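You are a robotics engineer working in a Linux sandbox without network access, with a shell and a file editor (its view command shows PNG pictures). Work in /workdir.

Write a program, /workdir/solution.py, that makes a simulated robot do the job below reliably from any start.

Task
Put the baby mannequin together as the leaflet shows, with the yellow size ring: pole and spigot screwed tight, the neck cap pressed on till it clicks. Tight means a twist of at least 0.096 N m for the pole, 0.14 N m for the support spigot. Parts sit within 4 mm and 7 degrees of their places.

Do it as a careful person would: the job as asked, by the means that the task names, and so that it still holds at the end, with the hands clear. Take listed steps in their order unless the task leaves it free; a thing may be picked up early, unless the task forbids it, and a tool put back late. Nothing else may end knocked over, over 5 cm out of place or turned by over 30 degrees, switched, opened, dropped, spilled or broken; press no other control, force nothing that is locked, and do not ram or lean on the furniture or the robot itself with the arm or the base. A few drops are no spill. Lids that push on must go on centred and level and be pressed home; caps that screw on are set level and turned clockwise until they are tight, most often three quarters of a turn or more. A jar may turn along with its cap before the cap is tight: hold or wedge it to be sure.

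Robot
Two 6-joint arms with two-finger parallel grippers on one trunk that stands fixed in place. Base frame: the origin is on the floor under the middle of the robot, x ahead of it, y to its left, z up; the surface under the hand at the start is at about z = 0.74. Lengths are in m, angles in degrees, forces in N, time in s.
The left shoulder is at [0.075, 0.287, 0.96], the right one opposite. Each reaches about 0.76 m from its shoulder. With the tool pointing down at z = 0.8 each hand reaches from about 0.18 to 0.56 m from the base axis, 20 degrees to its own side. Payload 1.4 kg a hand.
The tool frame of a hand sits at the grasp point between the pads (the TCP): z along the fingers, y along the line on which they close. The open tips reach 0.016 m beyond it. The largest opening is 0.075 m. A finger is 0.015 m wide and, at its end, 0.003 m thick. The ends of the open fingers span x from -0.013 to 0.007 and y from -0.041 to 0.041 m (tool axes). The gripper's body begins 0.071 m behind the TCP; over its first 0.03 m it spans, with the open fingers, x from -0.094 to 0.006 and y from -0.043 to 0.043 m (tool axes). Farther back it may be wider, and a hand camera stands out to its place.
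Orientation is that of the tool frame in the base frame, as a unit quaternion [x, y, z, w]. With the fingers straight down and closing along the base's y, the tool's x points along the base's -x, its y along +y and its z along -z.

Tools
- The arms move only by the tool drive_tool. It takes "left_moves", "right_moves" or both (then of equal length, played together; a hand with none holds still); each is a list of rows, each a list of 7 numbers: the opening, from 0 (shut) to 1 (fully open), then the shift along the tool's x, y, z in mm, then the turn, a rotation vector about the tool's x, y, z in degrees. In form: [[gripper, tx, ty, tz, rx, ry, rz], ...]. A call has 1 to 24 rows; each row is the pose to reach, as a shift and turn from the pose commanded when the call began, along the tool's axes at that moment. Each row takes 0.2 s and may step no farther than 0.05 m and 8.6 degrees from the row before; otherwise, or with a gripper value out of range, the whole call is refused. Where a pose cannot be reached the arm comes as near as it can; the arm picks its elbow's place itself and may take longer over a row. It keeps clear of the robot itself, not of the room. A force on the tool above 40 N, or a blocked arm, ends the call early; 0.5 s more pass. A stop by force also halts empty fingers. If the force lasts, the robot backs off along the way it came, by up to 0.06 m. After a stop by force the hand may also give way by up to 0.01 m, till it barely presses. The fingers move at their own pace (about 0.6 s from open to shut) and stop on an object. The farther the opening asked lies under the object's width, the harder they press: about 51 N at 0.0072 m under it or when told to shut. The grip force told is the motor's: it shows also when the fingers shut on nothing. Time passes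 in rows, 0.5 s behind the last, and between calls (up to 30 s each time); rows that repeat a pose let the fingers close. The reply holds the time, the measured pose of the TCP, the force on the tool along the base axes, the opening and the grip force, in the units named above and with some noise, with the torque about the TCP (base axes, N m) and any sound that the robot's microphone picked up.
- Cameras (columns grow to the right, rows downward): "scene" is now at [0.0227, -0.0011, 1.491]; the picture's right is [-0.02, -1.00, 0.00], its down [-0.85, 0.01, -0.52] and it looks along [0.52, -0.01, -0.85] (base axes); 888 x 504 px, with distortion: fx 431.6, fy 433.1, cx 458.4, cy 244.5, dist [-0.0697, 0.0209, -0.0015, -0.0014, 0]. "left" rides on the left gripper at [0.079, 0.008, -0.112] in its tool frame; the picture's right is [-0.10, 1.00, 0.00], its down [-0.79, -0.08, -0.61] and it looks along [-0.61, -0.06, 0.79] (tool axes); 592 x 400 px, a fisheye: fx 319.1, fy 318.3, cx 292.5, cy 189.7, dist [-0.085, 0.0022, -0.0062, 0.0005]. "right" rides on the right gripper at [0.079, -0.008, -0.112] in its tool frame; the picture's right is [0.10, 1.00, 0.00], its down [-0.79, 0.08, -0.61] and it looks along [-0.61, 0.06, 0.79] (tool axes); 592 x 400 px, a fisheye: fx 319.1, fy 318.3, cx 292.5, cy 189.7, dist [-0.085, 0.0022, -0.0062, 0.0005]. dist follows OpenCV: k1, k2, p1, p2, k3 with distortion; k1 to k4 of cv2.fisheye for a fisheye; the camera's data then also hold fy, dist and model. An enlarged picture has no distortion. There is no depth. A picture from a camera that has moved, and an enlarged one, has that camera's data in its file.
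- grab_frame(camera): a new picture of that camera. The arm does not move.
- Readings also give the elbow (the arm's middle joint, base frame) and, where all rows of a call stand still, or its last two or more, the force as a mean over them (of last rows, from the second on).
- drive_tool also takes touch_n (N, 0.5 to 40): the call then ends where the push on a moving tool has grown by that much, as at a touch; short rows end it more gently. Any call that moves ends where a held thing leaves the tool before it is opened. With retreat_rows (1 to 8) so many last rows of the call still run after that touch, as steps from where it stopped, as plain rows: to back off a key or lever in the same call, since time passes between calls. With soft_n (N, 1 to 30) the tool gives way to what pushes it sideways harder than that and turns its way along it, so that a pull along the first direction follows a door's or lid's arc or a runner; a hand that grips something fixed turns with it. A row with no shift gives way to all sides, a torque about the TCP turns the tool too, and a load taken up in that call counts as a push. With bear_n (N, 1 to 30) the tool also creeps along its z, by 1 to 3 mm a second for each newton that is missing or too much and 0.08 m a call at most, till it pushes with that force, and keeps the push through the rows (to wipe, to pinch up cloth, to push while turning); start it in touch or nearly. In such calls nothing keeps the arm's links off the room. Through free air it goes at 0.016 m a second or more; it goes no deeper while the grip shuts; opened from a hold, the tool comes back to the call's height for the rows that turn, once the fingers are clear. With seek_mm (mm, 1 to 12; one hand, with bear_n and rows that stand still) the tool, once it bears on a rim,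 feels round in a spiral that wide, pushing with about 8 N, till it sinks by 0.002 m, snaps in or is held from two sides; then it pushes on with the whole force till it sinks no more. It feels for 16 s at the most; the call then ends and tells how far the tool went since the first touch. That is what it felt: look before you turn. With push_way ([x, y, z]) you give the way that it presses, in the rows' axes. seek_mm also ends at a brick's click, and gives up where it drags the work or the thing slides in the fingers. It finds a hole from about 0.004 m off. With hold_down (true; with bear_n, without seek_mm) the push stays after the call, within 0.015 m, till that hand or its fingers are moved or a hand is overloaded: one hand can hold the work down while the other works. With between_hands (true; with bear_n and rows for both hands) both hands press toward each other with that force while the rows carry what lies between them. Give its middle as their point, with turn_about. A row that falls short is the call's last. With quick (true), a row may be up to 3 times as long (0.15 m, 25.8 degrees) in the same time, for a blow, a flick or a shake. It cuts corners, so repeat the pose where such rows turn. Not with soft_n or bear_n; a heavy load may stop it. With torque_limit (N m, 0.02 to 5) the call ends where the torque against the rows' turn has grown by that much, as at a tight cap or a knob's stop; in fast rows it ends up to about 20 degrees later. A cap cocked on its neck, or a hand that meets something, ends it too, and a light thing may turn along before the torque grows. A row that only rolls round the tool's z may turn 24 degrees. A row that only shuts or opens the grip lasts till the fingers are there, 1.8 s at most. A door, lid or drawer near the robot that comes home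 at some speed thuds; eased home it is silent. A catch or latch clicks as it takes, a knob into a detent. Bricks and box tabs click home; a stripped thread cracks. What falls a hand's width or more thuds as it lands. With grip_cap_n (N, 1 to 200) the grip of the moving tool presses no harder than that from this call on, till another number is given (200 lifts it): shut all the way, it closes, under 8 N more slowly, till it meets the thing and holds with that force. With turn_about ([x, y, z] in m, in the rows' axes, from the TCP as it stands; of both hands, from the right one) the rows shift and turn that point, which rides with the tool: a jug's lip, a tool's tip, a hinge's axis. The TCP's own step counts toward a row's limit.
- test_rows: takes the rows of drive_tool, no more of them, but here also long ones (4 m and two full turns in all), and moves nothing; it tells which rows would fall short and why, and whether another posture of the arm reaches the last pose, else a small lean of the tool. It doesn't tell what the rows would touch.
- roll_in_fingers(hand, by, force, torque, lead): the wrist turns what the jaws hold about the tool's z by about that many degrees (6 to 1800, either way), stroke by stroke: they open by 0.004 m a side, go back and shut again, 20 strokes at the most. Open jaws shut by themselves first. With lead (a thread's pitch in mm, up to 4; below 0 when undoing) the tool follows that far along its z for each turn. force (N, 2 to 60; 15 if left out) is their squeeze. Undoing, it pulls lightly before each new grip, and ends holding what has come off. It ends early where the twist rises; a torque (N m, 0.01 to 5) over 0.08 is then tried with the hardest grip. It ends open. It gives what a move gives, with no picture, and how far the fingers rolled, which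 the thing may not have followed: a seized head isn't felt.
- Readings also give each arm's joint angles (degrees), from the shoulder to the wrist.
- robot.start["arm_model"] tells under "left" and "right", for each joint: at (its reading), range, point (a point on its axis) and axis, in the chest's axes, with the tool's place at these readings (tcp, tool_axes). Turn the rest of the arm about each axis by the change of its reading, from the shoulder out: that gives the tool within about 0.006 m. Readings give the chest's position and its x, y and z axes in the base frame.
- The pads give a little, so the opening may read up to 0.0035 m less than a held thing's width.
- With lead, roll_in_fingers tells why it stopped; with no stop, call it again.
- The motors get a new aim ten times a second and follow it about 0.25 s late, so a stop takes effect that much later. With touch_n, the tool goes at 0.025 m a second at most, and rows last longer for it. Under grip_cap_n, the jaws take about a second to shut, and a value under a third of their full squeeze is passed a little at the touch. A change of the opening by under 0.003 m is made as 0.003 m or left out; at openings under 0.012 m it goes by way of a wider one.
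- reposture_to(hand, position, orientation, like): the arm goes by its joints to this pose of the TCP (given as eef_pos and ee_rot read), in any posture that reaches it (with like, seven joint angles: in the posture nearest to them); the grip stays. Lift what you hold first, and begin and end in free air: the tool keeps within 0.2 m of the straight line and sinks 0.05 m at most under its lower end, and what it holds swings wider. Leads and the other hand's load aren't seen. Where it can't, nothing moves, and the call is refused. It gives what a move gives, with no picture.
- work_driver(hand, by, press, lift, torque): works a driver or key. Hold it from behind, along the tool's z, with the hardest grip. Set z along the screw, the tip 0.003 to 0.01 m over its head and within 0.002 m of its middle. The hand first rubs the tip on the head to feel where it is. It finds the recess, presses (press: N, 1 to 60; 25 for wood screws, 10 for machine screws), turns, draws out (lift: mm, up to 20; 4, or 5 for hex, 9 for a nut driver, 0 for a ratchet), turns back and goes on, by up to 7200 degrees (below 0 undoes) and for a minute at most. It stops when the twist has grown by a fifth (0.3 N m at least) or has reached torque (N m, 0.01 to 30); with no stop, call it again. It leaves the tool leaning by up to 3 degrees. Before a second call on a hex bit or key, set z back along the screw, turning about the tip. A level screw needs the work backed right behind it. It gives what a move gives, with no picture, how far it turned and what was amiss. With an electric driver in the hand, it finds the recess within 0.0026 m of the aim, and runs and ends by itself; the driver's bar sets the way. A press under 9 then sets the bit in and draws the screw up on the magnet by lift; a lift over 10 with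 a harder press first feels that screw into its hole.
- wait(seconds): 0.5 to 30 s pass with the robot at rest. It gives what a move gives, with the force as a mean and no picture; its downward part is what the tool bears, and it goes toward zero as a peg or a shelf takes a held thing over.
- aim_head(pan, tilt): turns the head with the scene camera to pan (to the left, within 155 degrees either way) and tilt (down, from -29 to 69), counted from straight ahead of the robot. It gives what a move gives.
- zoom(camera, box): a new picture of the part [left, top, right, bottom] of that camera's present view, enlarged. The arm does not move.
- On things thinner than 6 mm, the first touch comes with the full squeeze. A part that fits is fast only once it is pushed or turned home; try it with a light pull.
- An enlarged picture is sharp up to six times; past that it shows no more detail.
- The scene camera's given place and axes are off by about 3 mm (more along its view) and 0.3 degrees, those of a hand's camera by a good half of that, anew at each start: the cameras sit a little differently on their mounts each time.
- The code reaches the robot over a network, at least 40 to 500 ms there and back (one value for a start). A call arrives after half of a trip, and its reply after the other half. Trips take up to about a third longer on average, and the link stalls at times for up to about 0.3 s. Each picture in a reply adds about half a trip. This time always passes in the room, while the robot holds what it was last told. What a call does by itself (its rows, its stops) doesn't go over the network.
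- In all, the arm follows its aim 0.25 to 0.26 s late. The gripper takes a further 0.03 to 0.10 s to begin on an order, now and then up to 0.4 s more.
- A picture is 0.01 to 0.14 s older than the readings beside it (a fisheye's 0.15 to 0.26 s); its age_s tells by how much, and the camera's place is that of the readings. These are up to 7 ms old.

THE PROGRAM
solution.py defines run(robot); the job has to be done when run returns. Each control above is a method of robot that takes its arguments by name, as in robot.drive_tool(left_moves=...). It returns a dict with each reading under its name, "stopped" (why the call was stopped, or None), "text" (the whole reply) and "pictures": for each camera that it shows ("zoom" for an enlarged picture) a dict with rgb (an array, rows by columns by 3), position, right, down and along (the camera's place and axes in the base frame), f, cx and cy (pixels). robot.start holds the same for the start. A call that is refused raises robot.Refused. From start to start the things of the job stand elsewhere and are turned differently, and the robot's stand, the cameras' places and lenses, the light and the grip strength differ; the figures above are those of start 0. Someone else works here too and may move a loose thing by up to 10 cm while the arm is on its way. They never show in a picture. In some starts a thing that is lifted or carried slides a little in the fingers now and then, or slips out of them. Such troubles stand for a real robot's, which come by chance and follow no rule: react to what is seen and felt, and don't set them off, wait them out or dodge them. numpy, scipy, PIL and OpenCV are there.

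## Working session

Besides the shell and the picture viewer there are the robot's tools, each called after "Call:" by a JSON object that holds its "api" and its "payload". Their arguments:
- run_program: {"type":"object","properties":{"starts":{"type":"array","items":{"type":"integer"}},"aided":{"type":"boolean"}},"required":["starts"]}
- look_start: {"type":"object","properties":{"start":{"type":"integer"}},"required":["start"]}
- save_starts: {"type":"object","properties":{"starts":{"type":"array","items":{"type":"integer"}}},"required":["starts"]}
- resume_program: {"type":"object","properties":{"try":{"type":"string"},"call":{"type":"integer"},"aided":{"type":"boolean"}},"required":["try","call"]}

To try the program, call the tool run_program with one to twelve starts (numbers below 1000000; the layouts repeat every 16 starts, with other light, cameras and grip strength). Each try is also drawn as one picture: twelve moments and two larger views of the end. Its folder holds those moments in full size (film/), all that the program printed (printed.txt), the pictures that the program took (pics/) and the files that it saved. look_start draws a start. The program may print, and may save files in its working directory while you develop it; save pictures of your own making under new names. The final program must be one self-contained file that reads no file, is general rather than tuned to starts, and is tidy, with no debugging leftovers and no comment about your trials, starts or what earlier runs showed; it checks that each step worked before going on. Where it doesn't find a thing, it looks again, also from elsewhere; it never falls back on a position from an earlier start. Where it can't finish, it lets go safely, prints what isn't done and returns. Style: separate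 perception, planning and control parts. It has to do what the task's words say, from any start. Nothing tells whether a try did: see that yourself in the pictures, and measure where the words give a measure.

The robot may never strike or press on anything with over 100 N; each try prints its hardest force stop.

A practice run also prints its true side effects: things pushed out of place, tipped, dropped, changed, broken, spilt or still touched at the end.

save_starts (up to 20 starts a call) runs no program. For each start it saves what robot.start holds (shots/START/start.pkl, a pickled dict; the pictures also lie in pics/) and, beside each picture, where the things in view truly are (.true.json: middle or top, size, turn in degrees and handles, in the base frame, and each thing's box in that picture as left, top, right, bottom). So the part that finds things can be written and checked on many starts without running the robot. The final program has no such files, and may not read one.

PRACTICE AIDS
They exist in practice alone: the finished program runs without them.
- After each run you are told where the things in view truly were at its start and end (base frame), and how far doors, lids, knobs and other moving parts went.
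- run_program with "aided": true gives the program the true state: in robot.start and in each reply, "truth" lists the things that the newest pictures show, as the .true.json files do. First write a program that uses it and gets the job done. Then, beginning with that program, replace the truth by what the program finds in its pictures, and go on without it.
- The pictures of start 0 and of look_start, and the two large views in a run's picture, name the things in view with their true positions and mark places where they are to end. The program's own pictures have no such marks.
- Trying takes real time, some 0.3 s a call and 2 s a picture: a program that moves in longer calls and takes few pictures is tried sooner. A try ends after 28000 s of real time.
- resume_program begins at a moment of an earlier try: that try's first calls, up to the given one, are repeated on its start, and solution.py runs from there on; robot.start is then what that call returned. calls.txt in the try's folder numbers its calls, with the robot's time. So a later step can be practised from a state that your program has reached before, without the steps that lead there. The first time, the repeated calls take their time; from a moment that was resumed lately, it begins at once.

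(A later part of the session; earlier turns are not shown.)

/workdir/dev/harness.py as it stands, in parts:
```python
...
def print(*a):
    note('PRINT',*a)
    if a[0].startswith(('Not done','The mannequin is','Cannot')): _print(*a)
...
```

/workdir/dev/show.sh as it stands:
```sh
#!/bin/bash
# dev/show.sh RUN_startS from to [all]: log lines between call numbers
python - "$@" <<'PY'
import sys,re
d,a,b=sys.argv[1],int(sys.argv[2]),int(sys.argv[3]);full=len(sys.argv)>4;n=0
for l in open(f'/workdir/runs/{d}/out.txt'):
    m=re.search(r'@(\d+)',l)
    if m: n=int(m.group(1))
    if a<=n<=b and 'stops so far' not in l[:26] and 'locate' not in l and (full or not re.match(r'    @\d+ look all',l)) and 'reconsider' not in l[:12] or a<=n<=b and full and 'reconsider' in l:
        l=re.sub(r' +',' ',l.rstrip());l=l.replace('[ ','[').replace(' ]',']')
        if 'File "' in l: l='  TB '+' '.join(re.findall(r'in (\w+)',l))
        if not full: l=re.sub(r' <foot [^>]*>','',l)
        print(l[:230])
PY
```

```bash
cd /workdir && dev/show.sh 033_start79 520 720 | cut -c1-200; echo ......; dev/show.sh 033_start79 1120 1200 all | cut -c1-200
```

```text
===== hip1 @521 sim 1125 real 1817 cpu 111
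plan hip @528 cpu112 0.38 ['l w50 t30'] True [374 48 798]
 trimmed [0.2 -0.35 -0.21 -1.73 -3.78 -2.37]
 width 49.8 50.0 52.8
 HEARD stopped in row 6 (left hand): the held thing left the tool; the commanded pose is now the measured one
PRINT The hip: the hip has slipped out of the fingers.
  TB line steps rows
===== trouble @540 sim 1161 real 1867 cpu 115
===== hip1 @542 sim 1167 real 1873 cpu 115
 seek 1 ['<hip [468 279 807] y87 t0 err [-3.4 -1. 0.2] t0>']
plan hip @560 cpu119 0.8 ['l w50 t50'] True [373 48 798]
 trimmed [-0.17 -0.94 0.14 -0.68 -0.03 4.44]
 width 49.8 50.0 52.7
 HEARD stopped in row 7 (left hand): the held thing left the tool; the commanded pose is now the measured one
PRINT The hip: the hip has slipped out of the fingers.
  TB line steps rows
===== trouble @572 sim 1209 real 1944 cpu 122
===== hip1 @574 sim 1215 real 1950 cpu 122
 seek 1 ['<hip [470 280 807] y87 t0 err [-3.8 -1.2 0.2] t0>']
plan hip @592 cpu125 1.89 ['l w50 t30'] True [374 48 798]
 trimmed [-0.73 0.28 -0.33 1.79 -0.85 -1.61]
 width 49.8 50.0 53.0
plan hip @605 cpu128 0.11 ['l w52 t29'] True [374 48 798]
 @615 hover [1.04 1.76 5.76] of 34 [0.4 0.4 -2.4]
 @623 hover [-1.43 0.31 6.23] of 34 [1.9 -1.7 -2.5]
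 @626 lowered [1.11 -0.35 -4.73] of 34 [-1.9 1.5 -0.8]
 @627 stirred [1.47 -0.15 -14.69] of 34 [2.8 -2.1 -2.6]
 @628 slid 0 [1.09 -0.8 -24.79] of 34 [0.3 -0.8 -1.2]
 @629 slid 0 [1.21 0.44 -35.12] of 34 [0.9 0.5 2.4]
 align 0.74 [0.74]
 @633 seen True [0.28 0. -34.44] of 34 [-1.6 1.3 -2.]
 align 0.76 [0.77]
 seat True 0.91 0.27 <hip [379 51 864] y90 t0 err [-4.6 -1.9 0.6] t0> <spigot [380 51 844] y-33 t0 err [-5.7 -1.9 1.4] t0>
===== waist1 @637 sim 1310 real 2102 cpu 132
plan waist @643 cpu133 0.82 ['l w50 t45'] True [373 49 908]
 trimmed [0.04 0.84 -0.46 -3.3 0.8 -0.58]
 width 49.8 50.0 53.4
plan waist @655 cpu136 0.02 ['l w52 t44'] True [373 49 908]
 @660 look DENIED all 0.54 l0.4 waist [0.24, 0.18, 0.16] n53 d1.8/2.7 <waist [377 51 982] y90 t1 err [-3. -0.8 16.9] t0> foot [0.0, 0.0, 0.69] n97 d0.7/0.2
 @660 look* DENIED all 0.55 l0.3 waist [0.31, 0.21, 0.15] n62 d2.8/2.2 <waist [377 51 982] y90 t1 err [-2.7 -1. 18.1] t0> foot [0.0, 0.0, 0.7] n97 d0.8/0.1
PRINT The waist: the waist or the foot is not where it was.
  TB run confirm
===== trouble @660 sim 1356 real 2165 cpu 138
 @663 look* all 0.68 l0.8 waist [0.46, 0.66] n85 d15.0/0.5 <waist [377 51 982] y90 t1 err [-4.5 -1.3 0.4] t0>
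 put down [1.83 -1.4 0.46 -5.54 -0.11 -1.33]
===== waist1 @672 sim 1389 real 2201 cpu 141
plan waist @677 cpu141 0.91 ['l w50 t25'] True [373 49 908]
 trimmed [0.48 0.12 0.44 -1.32 -5.2 -0.85]
 width 49.8 50.0 54.0
plan waist @690 cpu144 0.63 ['l w52 t24'] True [373 49 908]
 @699 hover [1.74 0.09 5.5] of 24 [2.3 -2. 0.5]
 @706 hover [-0.45 -0.56 6.1] of 24 [-0.1 1.1 -2.1]
 @709 lowered [1.27 -0.74 -9.04] of 24 [-0.7 1.2 -1.8]
 @710 slid 0 [1.08 -0.08 -20.59] of 24 [3.5 -2.7 0.5]
 @711 slid 0 [0.68 0.43 -24.4] of 24 [3.4 -1.8 1.5]
 align 0.73 [0.73]
 @715 seen True [0.66 0.04 -24.37] of 24 [2.2 -0.8 -0.8]
 align 0.74 [0.74]
 seat True 0.62 0.3 <waist [379 51 954] y90 t0 err [-5.1 -1.4 0.8] t0> <hip [379 51 864] y90 t0 err [-4.9 -1.8 1.1] t0>
===== chest1 @719 sim 1463 real 2320 cpu 149
......
 @1121 look all 0.75 r0.9 cap [0.77, 0.69] n187 d0.4/0.4 <cap [552 -486 753] y167 t0 err [-4.6 -3.4 0.4] t0>
 @1124 look all 0.76 r1.8 cap [0.75, 0.76] n176 d0.3/0.1 <cap [552 -486 753] y167 t0 err [-4.8 -3.2 0.6] t0>
 trimmed [-0.04 0.98 0.69 3.92 -0.15 2.93]
 width 22.2 24.0 53.1
 @1131 look all 0.77 r0.7 cap [0.71, 0.85] n136 d0.2/1.0 <cap [554 -486 796] y167 t0 err [-5.1 -3.6 0.1] t1>
plan cap @1131 cpu343 0.46 ['r w24 t55'] True [376 50 1126]
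 @1136 look all 0.51 r1.7 cap [0.55, 0.27, 0.0] n98 d9.5/6.7 <cap [380 57 1171] y-168 t1 err [-7.9 -8.3 -0.8] t6> foot [0.55, 0.52, 0.69] n176 d0.4/0.0 <foot [380 51 756] y117 t0 err [-5.1 -2.5 1.8] t
 @1136 look* all 0.51 r1.7 cap [0.55, 0.24, 0.0] n95 d12.8/8.1 <cap [380 57 1171] y-168 t1 err [-10.6 -10.5 -0.5] t7> foot [0.55, 0.53, 0.69] n177 d0.6/0.0 <foot [380 51 756] y117 t0 err [-4.7 -2.5 1.
 @1141 look all 0.46 r0.1 cap [0.57, 0.3] n102 d0.3/2.3 <cap [385 57 1161] y-168 t7 err [-8.8 -7.3 -2.] t0> foot [0.52, 0.46] n100 d0.3/0.1 <foot [380 51 756] y117 t0 err [-4.9 -2.4 1.8] t1>
 @1141 look* DENIED all 0.37 r0.5 cap [0.57, 0.26] n100 d3.3/12.8 <cap [385 57 1161] y-168 t7 err [-11.6 -9.1 -2.3] t0> foot [0.41, 0.18] n66 d4.4/0.8 <foot [380 51 756] y117 t0 err [-2.5 -6.1 2.1] t1
 @1141 hover [-0.01 1.54 9.34] of 9 [0.4 0.8 -1.]
 @1154 look all 0.48 r0.2 cap [0.53, 0.32] n102 d0.2/0.5 <cap [381 58 1161] y-165 t7 err [-7.6 -7.8 -2.] t0> foot [0.53, 0.54] n110 d0.4/0.0 <foot [380 51 756] y117 t0 err [-4.6 -2.7 1.8] t1>
 @1154 look* DENIED all 0.41 r0.6 cap [0.56, 0.32] n106 d3.4/3.9 <cap [381 58 1161] y-165 t7 err [-9.5 -10.5 -2.5] t0> foot [0.47, 0.27] n82 d4.8/1.1 <foot [380 51 756] y117 t0 err [-0.2 -3.2 2.2] t1>
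 @1154 hover [1.42 -2.04 9.19] of 9 [0.7 1.2 0.2]
 @1159 look all 0.46 r0.0 cap [0.52, 0.27] n94 d0.3/1.1 <cap [382 56 1159] y-165 t6 err [-7.9 -7.8 -1.5] t1> foot [0.53, 0.52] n114 d0.1/0.1 <foot [380 51 756] y117 t0 err [-4.7 -2.6 1.8] t1>
 @1159 look* DENIED all 0.41 r0.4 cap [0.54, 0.37] n106 d6.2/5.1 <cap [382 56 1159] y-165 t6 err [-5.6 -3.9 0.] t4> foot [0.44, 0.29] n82 d7.5/2.1 <foot [380 51 756] y117 t0 err [2. -6.1 2.1] t1>
 @1159 hover [2.7 -0.27 7.68] of 9 [-1.1 -0.8 -1.5]
 @1162 lowered [-4.7 -0.41 -2.23] of 9 [-2. -2. 0.5]
 @1163 stirred [-3.97 -1.53 -1.56] of 9 [0.7 0.5 4.1]
 @1164 stirred [-6.26 -1.53 -3.13] of 9 [-0.7 -2.7 4.3]
 @1165 slid 0 [-4.75 -0.28 -0.94] of 9 [2. 2.8 3.3]
 @1166 slid 1 [-5.16 0.59 -2.41] of 9 [-2.7 -3.8 -1.1]
 @1167 slid 2 [-2.23 -2.55 -2.24] of 9 [1.1 1.3 4.4]
 @1168 slid 3 [-3.03 1.9 -3.84] of 9 [-2.1 -0.5 4.4]
 @1169 pressed 7 [-7.85 1.02 -5.75] of 9 [-1.82 -1.39 5.18]
 @1170 pressed 10 [-11.5 -0.14 -8.56] of 9 [-1.9 -2.35 8.28]
 HEARD stopped in row 10 (right hand): the arm was blocked; the commanded pose is now the measured one
 @1171 pressed 13 [-16.17 0.05 -7.72] of 9 [-0.2 -0.46 12.35]
 HEARD stopped in row 11 (right hand): the arm was blocked; the commanded pose is now the measured one
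 @1172 pressed 16 [-18.48 -0.39 -10.51] of 9 [-0.1 -0.53 16.04]
 HEARD stopped in row 12 (right hand): the arm was blocked; the commanded pose is now the measured one
 @1173 pressed 19 [-21.75 -0.68 -12.08] of 9 [0.76 0.25 18.57]
 HEARD stopped in row 14 (right hand): the arm was blocked; the commanded pose is now the measured one
 @1174 pressed 22 [-27.02 -0.94 -15.19] of 9 [0.25 0. 21.05]
 HEARD stopped in row 16 (right hand): the arm was blocked; the commanded pose is now the measured one
 @1175 pressed 26 [-33.36 -0.49 -16.34] of 9 [-0.09 -0.65 23.08]
 HEARD stopped in row 16 (right hand): the arm was blocked; the commanded pose is now the measured one
 @1176 pressed 30 [-33.73 -0.54 -19.96] of 9 [0.3 -0.2 2.2]
PRINT The cap: a pose is out of reach.
  TB line np solve
===== trouble @1184 sim 2468 real 4094 cpu 347
ABORTED
END sim 2467.8 real 4094 cpu 347 MB 657 {'drive_tool': (729, 2764), 'aim_head': (1, 1), 'grab_frame': (176, 320), 'zoom': (278, 523)}
```

```bash
cd /workdir/runs/033_start79 && ls | grep -E "^11[2-9]"; python - <<'E'
from PIL import Image
fs=['1131_cap.jpg','1136_cap_foot.jpg','1159_cap_foot.jpg']
ims=[Image.open(f) for f in fs]
W=max(i.width for i in ims);H=sum(i.height for i in ims)
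im=Image.new('RGB',(W,H));y=0
for i in ims: im.paste(i,(0,y));y+=i.height
im.save('/tmp/a.png');print(im.size)
E
```

```text
1121_cap.jpg
1124_cap.jpg
1131_cap.jpg
1136_cap_foot.jpg
1136_cap_foot_wide.jpg
1141_cap_foot.jpg
1141_cap_foot_wide.jpg
1154_cap_foot.jpg
1154_cap_foot_wide.jpg
1159_cap_foot.jpg
1159_cap_foot_wide.jpg
(2072, 1689)
```

View /tmp/a.png

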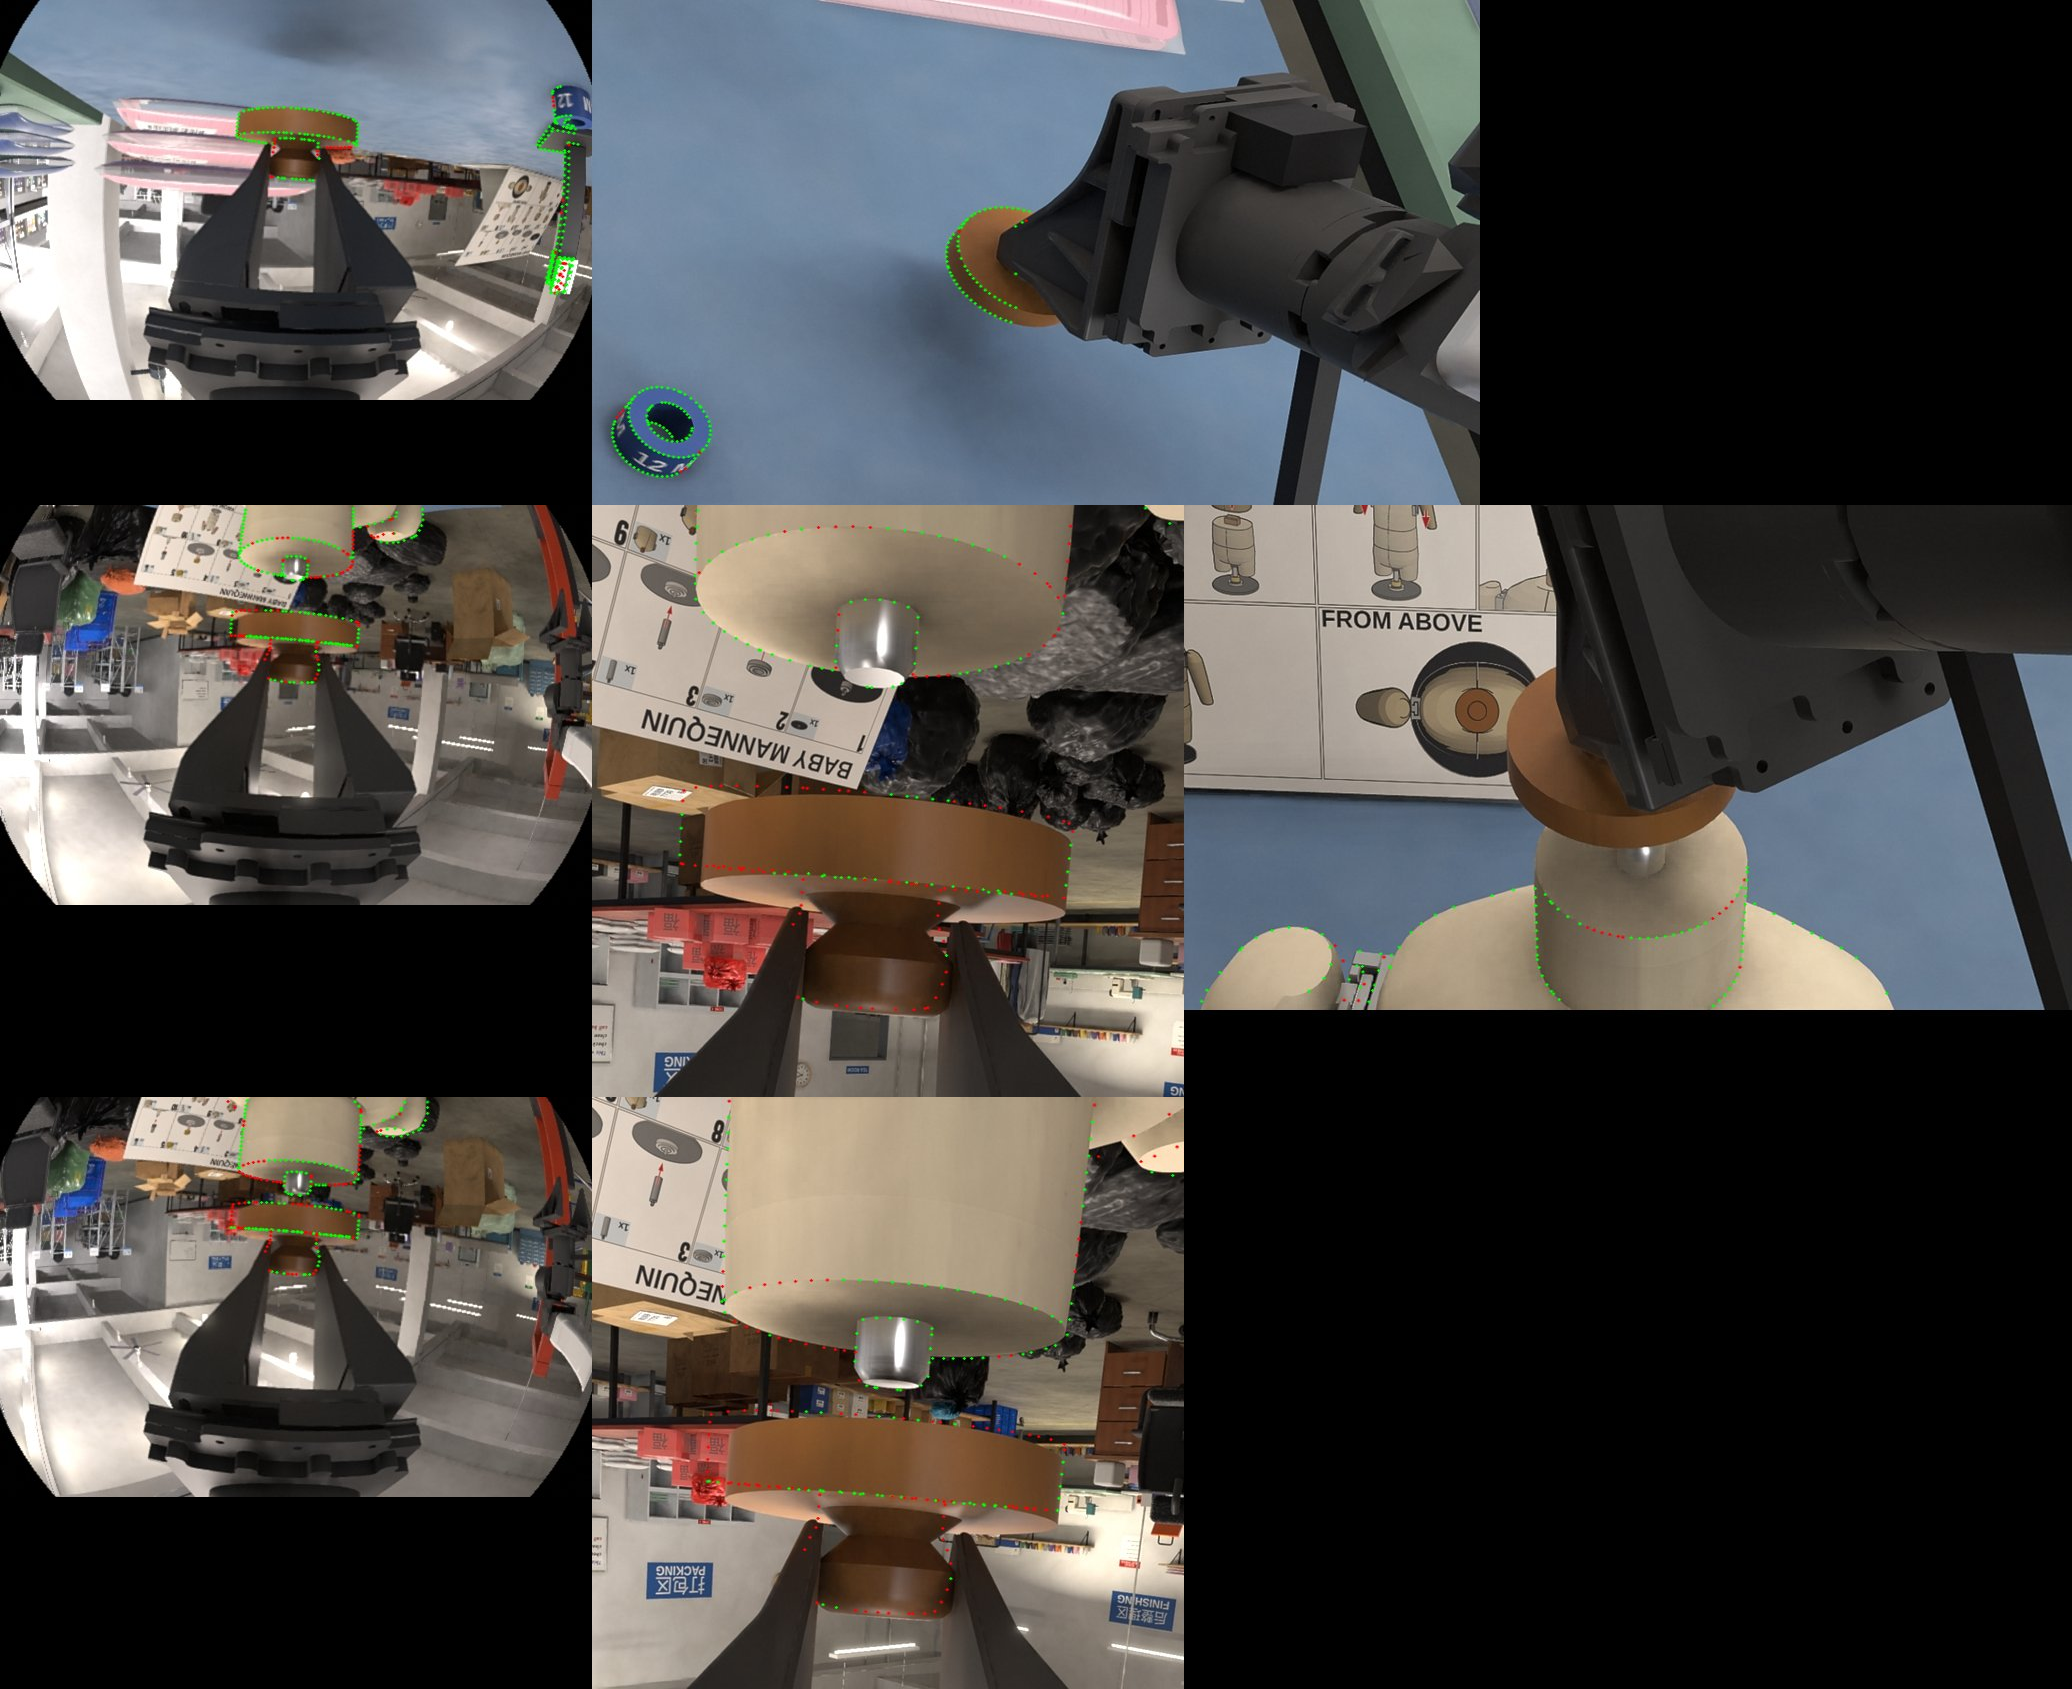

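```bash
cd /workdir && cat src/20_fit.py; ls runs/033_start79/pics | tail -5; cat runs/033_start79/pics/$(ls runs/033_start79/pics | grep json | tail -1) | head -c 900; sed -n 60,140p dev/lib.py
```

```text
# ======================================================================================
# Perception: fitting shapes to the edges in pictures
# ======================================================================================

# Usual colour of each material as (warmth = log R/B, log brightness), the table's being zero.
TONES = np.array([(0, 0), (0.7, 0.25), (1.5, -0.1), (2.0, 0.3), (-0.6, -0.5), (1.15, 0.2),
                  (0.4, -0.8), (0.3, 0.0), (0.45, 0.3), (0.4, -0.3)])


class Frame:
    """A pose, given in a parent frame, that fits may correct."""

    def __init__(self, T, parent=None):
        self.T, self.parent = np.array(T, float), parent

    def chain(self):
        return [self] + (self.parent.chain() if self.parent else [])

    def world(self):
        return self.parent.world() @ self.T if self.parent else self.T.copy()

    def join(self, parent):
        """Stays where it is, but moves with this parent from now on."""
        self.T, self.parent = inv(parent.world()) @ self.world() if parent else self.world(), parent


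class Body(Frame):
    def __init__(self, name, shape, T, parent=None):
        super().__init__(T, parent)
        self.name, self.shape = name, shape
        self.spread = np.diag(np.repeat([2 * MM, 2 * DEG], 3) ** 2)

    def middle(self):
        return apply(self.world(), self.shape.centre)

    def lowest(self):
        return apply(self.world(), self.shape.corners)[:, 2].min()

    def surface(self):
        """Comes up out of the table, where a fit has left it too low."""
        if self.parent is None:
            self.T = shift(UP * max(TABLE_Z - self.lowest(), 0)) @ self.T

    def leeway(self, shifts, turns):
        """The covariance if its middle is so far off along the base's axes (mm), and turned about them."""
        A = np.kron(np.eye(2), self.world()[:3, :3].T)
        A[:3, 3:] = np.cross(self.shape.centre, A[3:, 3:].T).T
        return (A * np.r_[np.ones(3) * shifts * MM, np.ones(3) * turns * DEG] ** 2) @ A.T

    def loosen(self, shifts, turns):
        self.spread = self.leeway(shifts, turns)

    def slack(self):
        """The covariance of how a touch may move it: on its host, on the table, or in the fingers."""
        if isinstance(self.parent, Body):
            return self.leeway(*{"hip": (0.4, (0.5, 0.5, 3)), "arm": (1.2, 1.5)}.get(self.name, (0.4, 0.5)))
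        if self.parent is None and self.T[2, 2] > np.cos(DEG) and self.T[2, 3] < TABLE_Z + 2 * MM:
            return self.leeway((2, 2, 0.2), (0.1, 0.1, 2.5))
        return self.leeway(2, 2.5)

    def unsettle(self, scale=1.0):
        self.spread = self.spread + scale ** 2 * self.slack()


def tones_of(rgb):
    """Warmth, brightness, greenness and glare of each pixel."""
    r, g, b = cv2.split(cv2.GaussianBlur(np.log(rgb.astype(np.float32) + 10), (0, 0), 0.6))
    return cv2.merge([r - b, (r + g + b) / 3, g - (r + b) / 2, ((r - 5.52) / 0.04).clip(0, 1)])


class View(Frame):
    """One picture with its lens; the frame is the camera's (x right, y down, z ahead)."""

    def __init__(self, picture, T=None, parent=None):
        super().__init__(self.told(picture) if T is None else T, parent)
        self.f = np.array([picture["f"], picture.get("fy", picture["f"])])
        self.c = np.array([picture["cx"], picture["cy"]])
        self.model, self.dist = picture.get("model"), picture.get("dist")
        self.size = np.array(picture["rgb"].shape[1::-1])
        self.tones, self.screens = tones_of(picture["rgb"]), []

    @staticmethod
    def told(picture):
        axes = np.c_[picture["right"], picture["down"], picture["along"]]
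        return pose(Rotation.from_matrix(axes).as_matrix(), picture["position"])

    def eye(self):
        return self.world()[:3, 3]

    def distort(self, x, y, z):
        k = self.dist
        if self.model == "fisheye":
            r = np.maximum(np.hypot(x, y), 1e-9)
            t = np.minimum(np.arctan2(r, z), 1.35)
            s = t * (1 + t * t * (k[0] + t * t * (k[1] + t * t * (k[2] + t * t * k[3])))) / r
            return np.stack([x * s, y * s], -1)
        z = np.maximum(z, 1e-4)
        a, b = x / z, y / z
        if self.model == "radial":
            r2 = np.minimum(a * a + b * b, 4)
            g = 1 + k[0] * r2 + k[1] * r2 * r2
            a, b = (a * g + 2 * k[2] * a * b + k[3] * (r2 + 2 * a * a),
                    b * g + k[2] * (r2 + 2 * b * b) + 2 * k[3] * a * b)
        return np.stack([a, b], -1)

    def project(self, points):
        local = apply(inv(self.world()), points)
        return self.distort(*np.moveaxis(local, -1, 0)) * self.f + self.c

    def rays(self, pixels):
        goal = (np.asarray(pixels, float) - self.c) / self.f

        def direction(p):
            if self.model != "fisheye":
                return unit(np.concatenate([p, np.ones_like(p[..., :1])], -1))
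            t = norm(p)[..., None]
            return np.concatenate([unit(p) * np.sin(t), np.cos(t)], -1)

        guess = goal.copy()
        for _ in range(8 if self.model else 0):
            guess += goal - self.distort(*np.moveaxis(direction(guess), -1, 0))
        return direction(guess) @ self.world()[:3, :3].T

    def on_level(self, pixels, z):
        rays, eye = self.rays(pixels), self.eye()
        return eye + rays * ((z - eye[2]) / np.minimum(rays[..., 2], -1e-3))[..., None]

    def shows(self, pixels, margin=0):
        inside = ((pixels >= margin) & (pixels <= self.size - 1 - margin)).all(-1)
        return inside & (norm(pixels - self.c) < 290) if self.model == "fisheye" else inside

    def sample(self, pixels):
        return cv2.remap(self.tones, pixels.astype(np.float32), None, cv2.INTER_LINEAR,
                         borderMode=cv2.BORDER_REPLICATE)

    def freeze(self):
        """Stays true to the moment it was taken, wherever the hands go."""
        self.join(None)
        self.screens = [Body(b.name, b.shape, b.world()) for b in self.screens]
        return self

    def sharpen(self, volume, enlargements, f=1400.0):
        """Becomes a sharp view of a volume, pieced together from enlargements of its parts."""
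        local = apply(inv(self.world()), volume)
        spots = local[:, :2] / local[:, 2:] * f
        low, size = spots.min(0), np.ptp(spots, axis=0).astype(int)
        columns, rows = (np.arange(n, dtype=np.float32) + np.float32(a) for n, a in zip(size, low))
        self.tones = np.concatenate([self.sample(self.distort(*np.meshgrid(columns, strip), f) * self.f + self.c)
                                     for strip in np.array_split(rows, 16)])
        self.f, self.c, self.size, self.model = np.full(2, f), -low, size, None
        for picture in enlargements:
            k, tones = f / picture["f"], tones_of(picture["rgb"])
            placing = np.c_[np.eye(2) * k, self.c - k * np.array([picture["cx"], picture["cy"]])]
            plain = cv2.warpAffine(self.tones, placing, tones.shape[1::-1], flags=cv2.WARP_INVERSE_MAP)[::9, ::9]
            tones[..., :3] += np.median((plain - tones[::9, ::9])[plain[..., 1] > 0], 0)[:3]
            cv2.warpAffine(tones, placing, size.tolist(), self.tones, borderMode=cv2.BORDER_TRANSPARENT)


def first_hit(eye, rays, bodies):
    """Depth, material and the body's number (-1: none) for rays from one eye."""
    depth = np.full(len(rays), np.inf)
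    material = np.where(rays[:, 2] < -0.1, TABLE, OTHER)
    owner = np.full(len(rays), -1)
    for number, body in enumerate(bodies):
        back = inv(body.world())
        t, face = body.shape.cast(apply(back, eye), rays @ back[:3, :3].T)
        nearer = t < depth
        depth[nearer], owner[nearer] = t[nearer], number
        material[nearer] = body.shape.material[face[nearer]]
    return depth, material, owner


class Edges:
    """A body's outline in one view, and how much each spot across it looks like that edge."""

    def __init__(self, view, body, scenery, reach, count):
        self.view, self.body = view, body
        T, eye = body.world(), view.eye()
        self.scale = view.f[0] / max(norm(body.middle() - eye), 0.05)
        step = max(4 / self.scale, 9 * body.shape.radius / count)
        local, run, crease = body.shape.outline(apply(inv(T), eye), step)
        points = apply(T, local)
        pixels = view.project(points)
        along = unit(view.project(points + run @ T[:3, :3].T * 1e-4) - pixels)
        across = along[:, ::-1] * [1, -1]
        keep = view.shows(pixels, 3)
        local, points, pixels, along, across, crease = (
            a[keep] for a in (local, points, pixels, along, across, crease))
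        self.count = 0
        if not len(local):
            return
        rays = view.rays(np.r_[pixels - 1.5 * across, pixels + 1.5 * across])
        bodies = [body] + [b for b in scenery + view.screens if b is not body]
        depth, material, owner = (a.reshape(2, -1) for a in first_hit(eye, rays, bodies))
        own_depth = norm(points - eye)
        slack = 0.6 * MM + 4 / self.scale
        keep = (depth.max(0) > own_depth - slack) & (owner == 0).any(0)
        keep &= ~((owner > 0) & (depth < own_depth - slack - 2 * MM)).any(0)
        self.local, self.pixels, self.across = local[keep], pixels[keep], across[keep]
        self.material, self.crease = material[:, keep], crease[keep]
        self.count = len(self.local)
        if self.count:
            self._measure(along[keep], float(np.clip(reach * self.scale, 3, 90)))

    def _measure(self, along, reach):
        self.pitch = max(0.5, reach / 24)
        n, w = int(np.ceil(reach / self.pitch)), 3
        marks = np.arange(-n - w, n + w + 1) * self.pitch
        line = self.pixels[:, None] + self.across[:, None] * marks[:, None]
        spread = max(1.0, self.pitch)
        profile = sum(self.view.sample(line + along[:, None] * k * spread) for k in (-2, -1, 0, 1, 2))
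        length = 2 * n + 1
        jump = sum(weight * (profile[:, w + k:w + k + length] - profile[:, w - k:w - k + length])
                   for k, weight in ((1, 0.45), (2, 0.35), (3, 0.2))) / 5
        before, after = self.material
        expected = TONES[after] - TONES[before]
        vague = np.isin(self.material, (STEEL, OTHER)).any(0)
        warm = np.where(vague, np.abs(expected[:, 0]) > 0.8, np.abs(expected[:, 0]) > 0.25)
        light = ~vague & (np.abs(expected[:, 1]) > 0.6)
        size = np.hypot(jump[..., 0], jump[..., 1])
        agreement = (jump[..., :2] * unit(np.sign(expected) * np.c_[warm, 0.7 * light])[:, None]).sum(2)
        strength = np.where((warm | light)[:, None], np.minimum(size, 2 * agreement), size).clip(0)
        full = np.where(warm | light, 0.22, 0.1)[:, None]
        left, mid, right = strength[:, :-2], strength[:, 1:-1], strength[:, 2:]
        peak = (mid >= left) & (mid > right) & self.view.shows(line[:, w + 1:-w - 1], 2)
        between = 0.5 * (left - right) / np.minimum(left - 2 * mid + right, -1e-6)
        score = np.where(peak, mid ** 3 / (mid ** 3 + full ** 3) * (1 + 0.5 * np.minimum(mid, 1)), 0)
        best = np.argsort(-score, axis=1)[:, :5]
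        self.score = np.take_along_axis(score, best, 1)
        self.offset = np.take_along_axis(marks[w + 1:-w - 1] + between.clip(-1, 1) * self.pitch, best, 1)
        self.trust = np.where((self.material == STEEL).any(0) & ~warm, 0.5, 1.0)

    def pull(self, sigma):
        """World points, their gradients, and how far and how surely the edges pull them."""
        points = apply(self.body.world(), self.local)
        pixels = self.view.project(points + np.r_[np.zeros((1, 3)), np.eye(3) * 1e-5][:, None])
        place = ((pixels - self.pixels) * self.across).sum(2)
        gap = self.offset - place[0][:, None]
        likely = self.score * np.exp(-0.5 * (gap / sigma) ** 2)
        total = likely.sum(1) + 1e-12
        self.found = total / (total + 0.15)
        self.gap = (likely * gap).sum(1) / total
        return points, (place[1:] - place[0]).T / 1e-5, self.gap, self.found * self.trust


class Prior:
    """Lets a fit move a frame: spreads along and about its own axes, or a full covariance."""

    def __init__(self, frame, spread, T=None):
        spread = np.asarray(spread, float)
        self.frame, self.T = frame, frame.T.copy() if T is None else T
        self.information = np.diag(spread ** -2.0) if spread.ndim == 1 else np.linalg.inv(spread)

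    def miss(self):
        return twist(inv(self.T) @ self.frame.T)


class Fit:
    """Moves the frames that have priors till the bodies' outlines lie on the views' edges."""

    def __init__(self, views, bodies, priors, scenery=(), reach=8 * MM, count=150, finest=0.8):
        self.priors = priors
        scenery = list(bodies) + [b for b in scenery if b not in bodies]
        while True:
            self.edges = [Edges(v, b, scenery, reach, count) for v in views for b in bodies]
            self.edges = [e for e in self.edges if e.count]
            for share in (0.5, 0.5, 0.35, 0.35, 0.25, 0.25, 0.18):
                self._step(share * reach, finest)
            if reach * 0.18 * max([e.scale for e in self.edges] + [0]) < finest:
                break
            reach *= 0.36

    def _step(self, width, finest):
        n = 6 * len(self.priors)
        H, g = np.zeros((n, n)), np.zeros(n)
        for e in self.edges:
            sigma = max(width * e.scale, finest)
            points, gradient, gap, weight = e.pull(sigma)
            J = np.zeros((len(points), n))
            for i, prior in enumerate(self.priors):
                sign = (prior.frame in e.body.chain()) - (prior.frame in e.view.chain())
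                if sign:
                    W = prior.frame.world()
                    local = gradient @ W[:3, :3]
                    J[:, 6 * i:6 * i + 6] = sign * np.c_[local, np.cross(apply(inv(W), points), local)]
            weight = weight / (sigma ** 2 + (0.25 * MM * e.scale) ** 2)
            H += (J.T * weight) @ J
            g += J.T @ (weight * gap)
        self.evidence = H.copy()
        for i, prior in enumerate(self.priors):
            span = slice(6 * i, 6 * i + 6)
            H[span, span] += prior.information
            g[span] -= prior.information @ prior.miss()
        self.covariance = np.linalg.inv(H)
        for prior, move in zip(self.priors, (self.covariance @ g).reshape(-1, 6)):
            prior.frame.T = prior.frame.T @ untwist(move)

    def spread_of(self, frame):
        i = 6 * [prior.frame for prior in self.priors].index(frame)
        return self.covariance[i:i + 6, i:i + 6]

    def support(self, body=None, view=None):
        """The share of the visible outline that was found, and how many points that is."""
        chosen = [e for e in self.edges if body in (None, *e.body.chain()) and view in (None, e.view)]
        found = sum((e.found * e.trust).sum() for e in chosen)
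        return found / max(sum(e.trust.sum() for e in chosen), 1), found

    def credit(self, body):
        """The support for a body and what it carries; a middling one where the views show too little of it."""
        shown = sum(e.trust.sum() for e in self.edges if body in (None, *e.body.chain()))
        return self.support(body)[0] if shown > 12 else 0.5

990_right.png
991_zoom.json
991_zoom.png
992_zoom.json
992_zoom.png
{"position": [0.0242, 0.01, 1.4942], "right": [0.1404, -0.9901, 0.0], "down": [-0.8218, -0.1165, -0.5578], "along": [0.5523, 0.0783, -0.83], "f": 2088.4, "cx": 115.1, "cy": 422.3, "age_s": 0.024}    c=Cell(Fake(s['start']))
    for h in c.hands: h.read(s['parked'])
    v=scene_view(s);v.screens=[Body(b.name,b.shape,b.world()) for h in c.hands for b in h.bodies()];return c,v
def rgb_of(v):
    w,b,g=cv2.split(v.tones)[:3];m=b-g/3;return (np.exp(cv2.merge([m+w/2,m+g,m-w/2]))-10).clip(0,255).astype(np.uint8)
class Replay:
    def __init__(s,d): s.d=d;s.start=d['start'];s.pic={'scene':d['frame']}
    def grab_frame(s,camera): return s.pic[camera]
def offline_survey(n,hands=True):
    s=load_survey(n);r=Replay(s);c=Cell(r)
    for h in c.hands: h.read(s['parked'])
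    def overview():
        v=c.view();v.sharpen(c.WORKPLACE,[t['pictures']['zoom'] for t in s['tiles']]);v.rgb=rgb_of(v);return v
    c.overview=overview;views=[c.survey()];c.first=list(c.things)
    if hands:
        for h in c.hands:
            mounted=False
            for name,reading,f in s['hands']:
                if name!=h.name: continue
                for x in c.hands: x.read(reading)
                r.pic[name]=f;mounted=mounted or c.find_mount(h);v=c.locate(h)
                if v: v.rgb=f['pictures'][name]['rgb'];views.append(v)
            for x in c.hands: x.read(s['parked'])
    return c,views
def brief(bodies,tr,every=False):
    msg=''
    for b in bodies:
        e=err(b,tr);nums=[abs(float(x)) for x in __import__('re').findall(r'-?\d+',e)]
        if every or b.name in LYING or b.marks[0]<.6 or b.marks[1]<.4 or (nums and (nums[0]>12 or max(nums[1:])>3)): msg+=f' | {b.name} {" ".join(str(int(100*m)) for m in b.marks)} {e}'
    return msg+f' ({len(bodies)})'
def known_cell(L):
    things,table,hands,head=pickle.load(open(f'/workdir/dev/known/{L}.pkl','rb'));s=load_survey(32+L);c=Cell(Fake(s['start']))
    c.things=[Body(n,SHAPES[n],T) for n,T in things];c.head=Frame(head);c.table=t=Table.__new__(Table);vars(t).update(table)
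    t.points=np.dstack([np.moveaxis(np.indices(t.SIZE),0,-1)*t.CELL+t.CORNER,np.full(t.SIZE,TABLE_Z)])
    for b in c.things: b.surface()
    for h,(e,m) in zip(c.hands,hands): h.errors,h.mount=e,m;h.read(s['parked'])
    return c
_h=open('/workdir/dev/harness.py').read()
exec(_h[_h.index('def truth('):_h.index('def finish(')])
def report(*a): pass
class Quiet:
    n=0;truth=None;time=0;Refused=Exception
    def __init__(s,start): s.start=start
Fake.truth=Replay.truth=None
def state(path):
    path=glob.glob('/workdir/runs/'+path+'*.pkl')[0]
    job=Assembly(Quiet(pickle.load(open(os.path.dirname(path)+'/start.pkl','rb'))));restore(job,pickle.load(open(path,'rb')));return job
```

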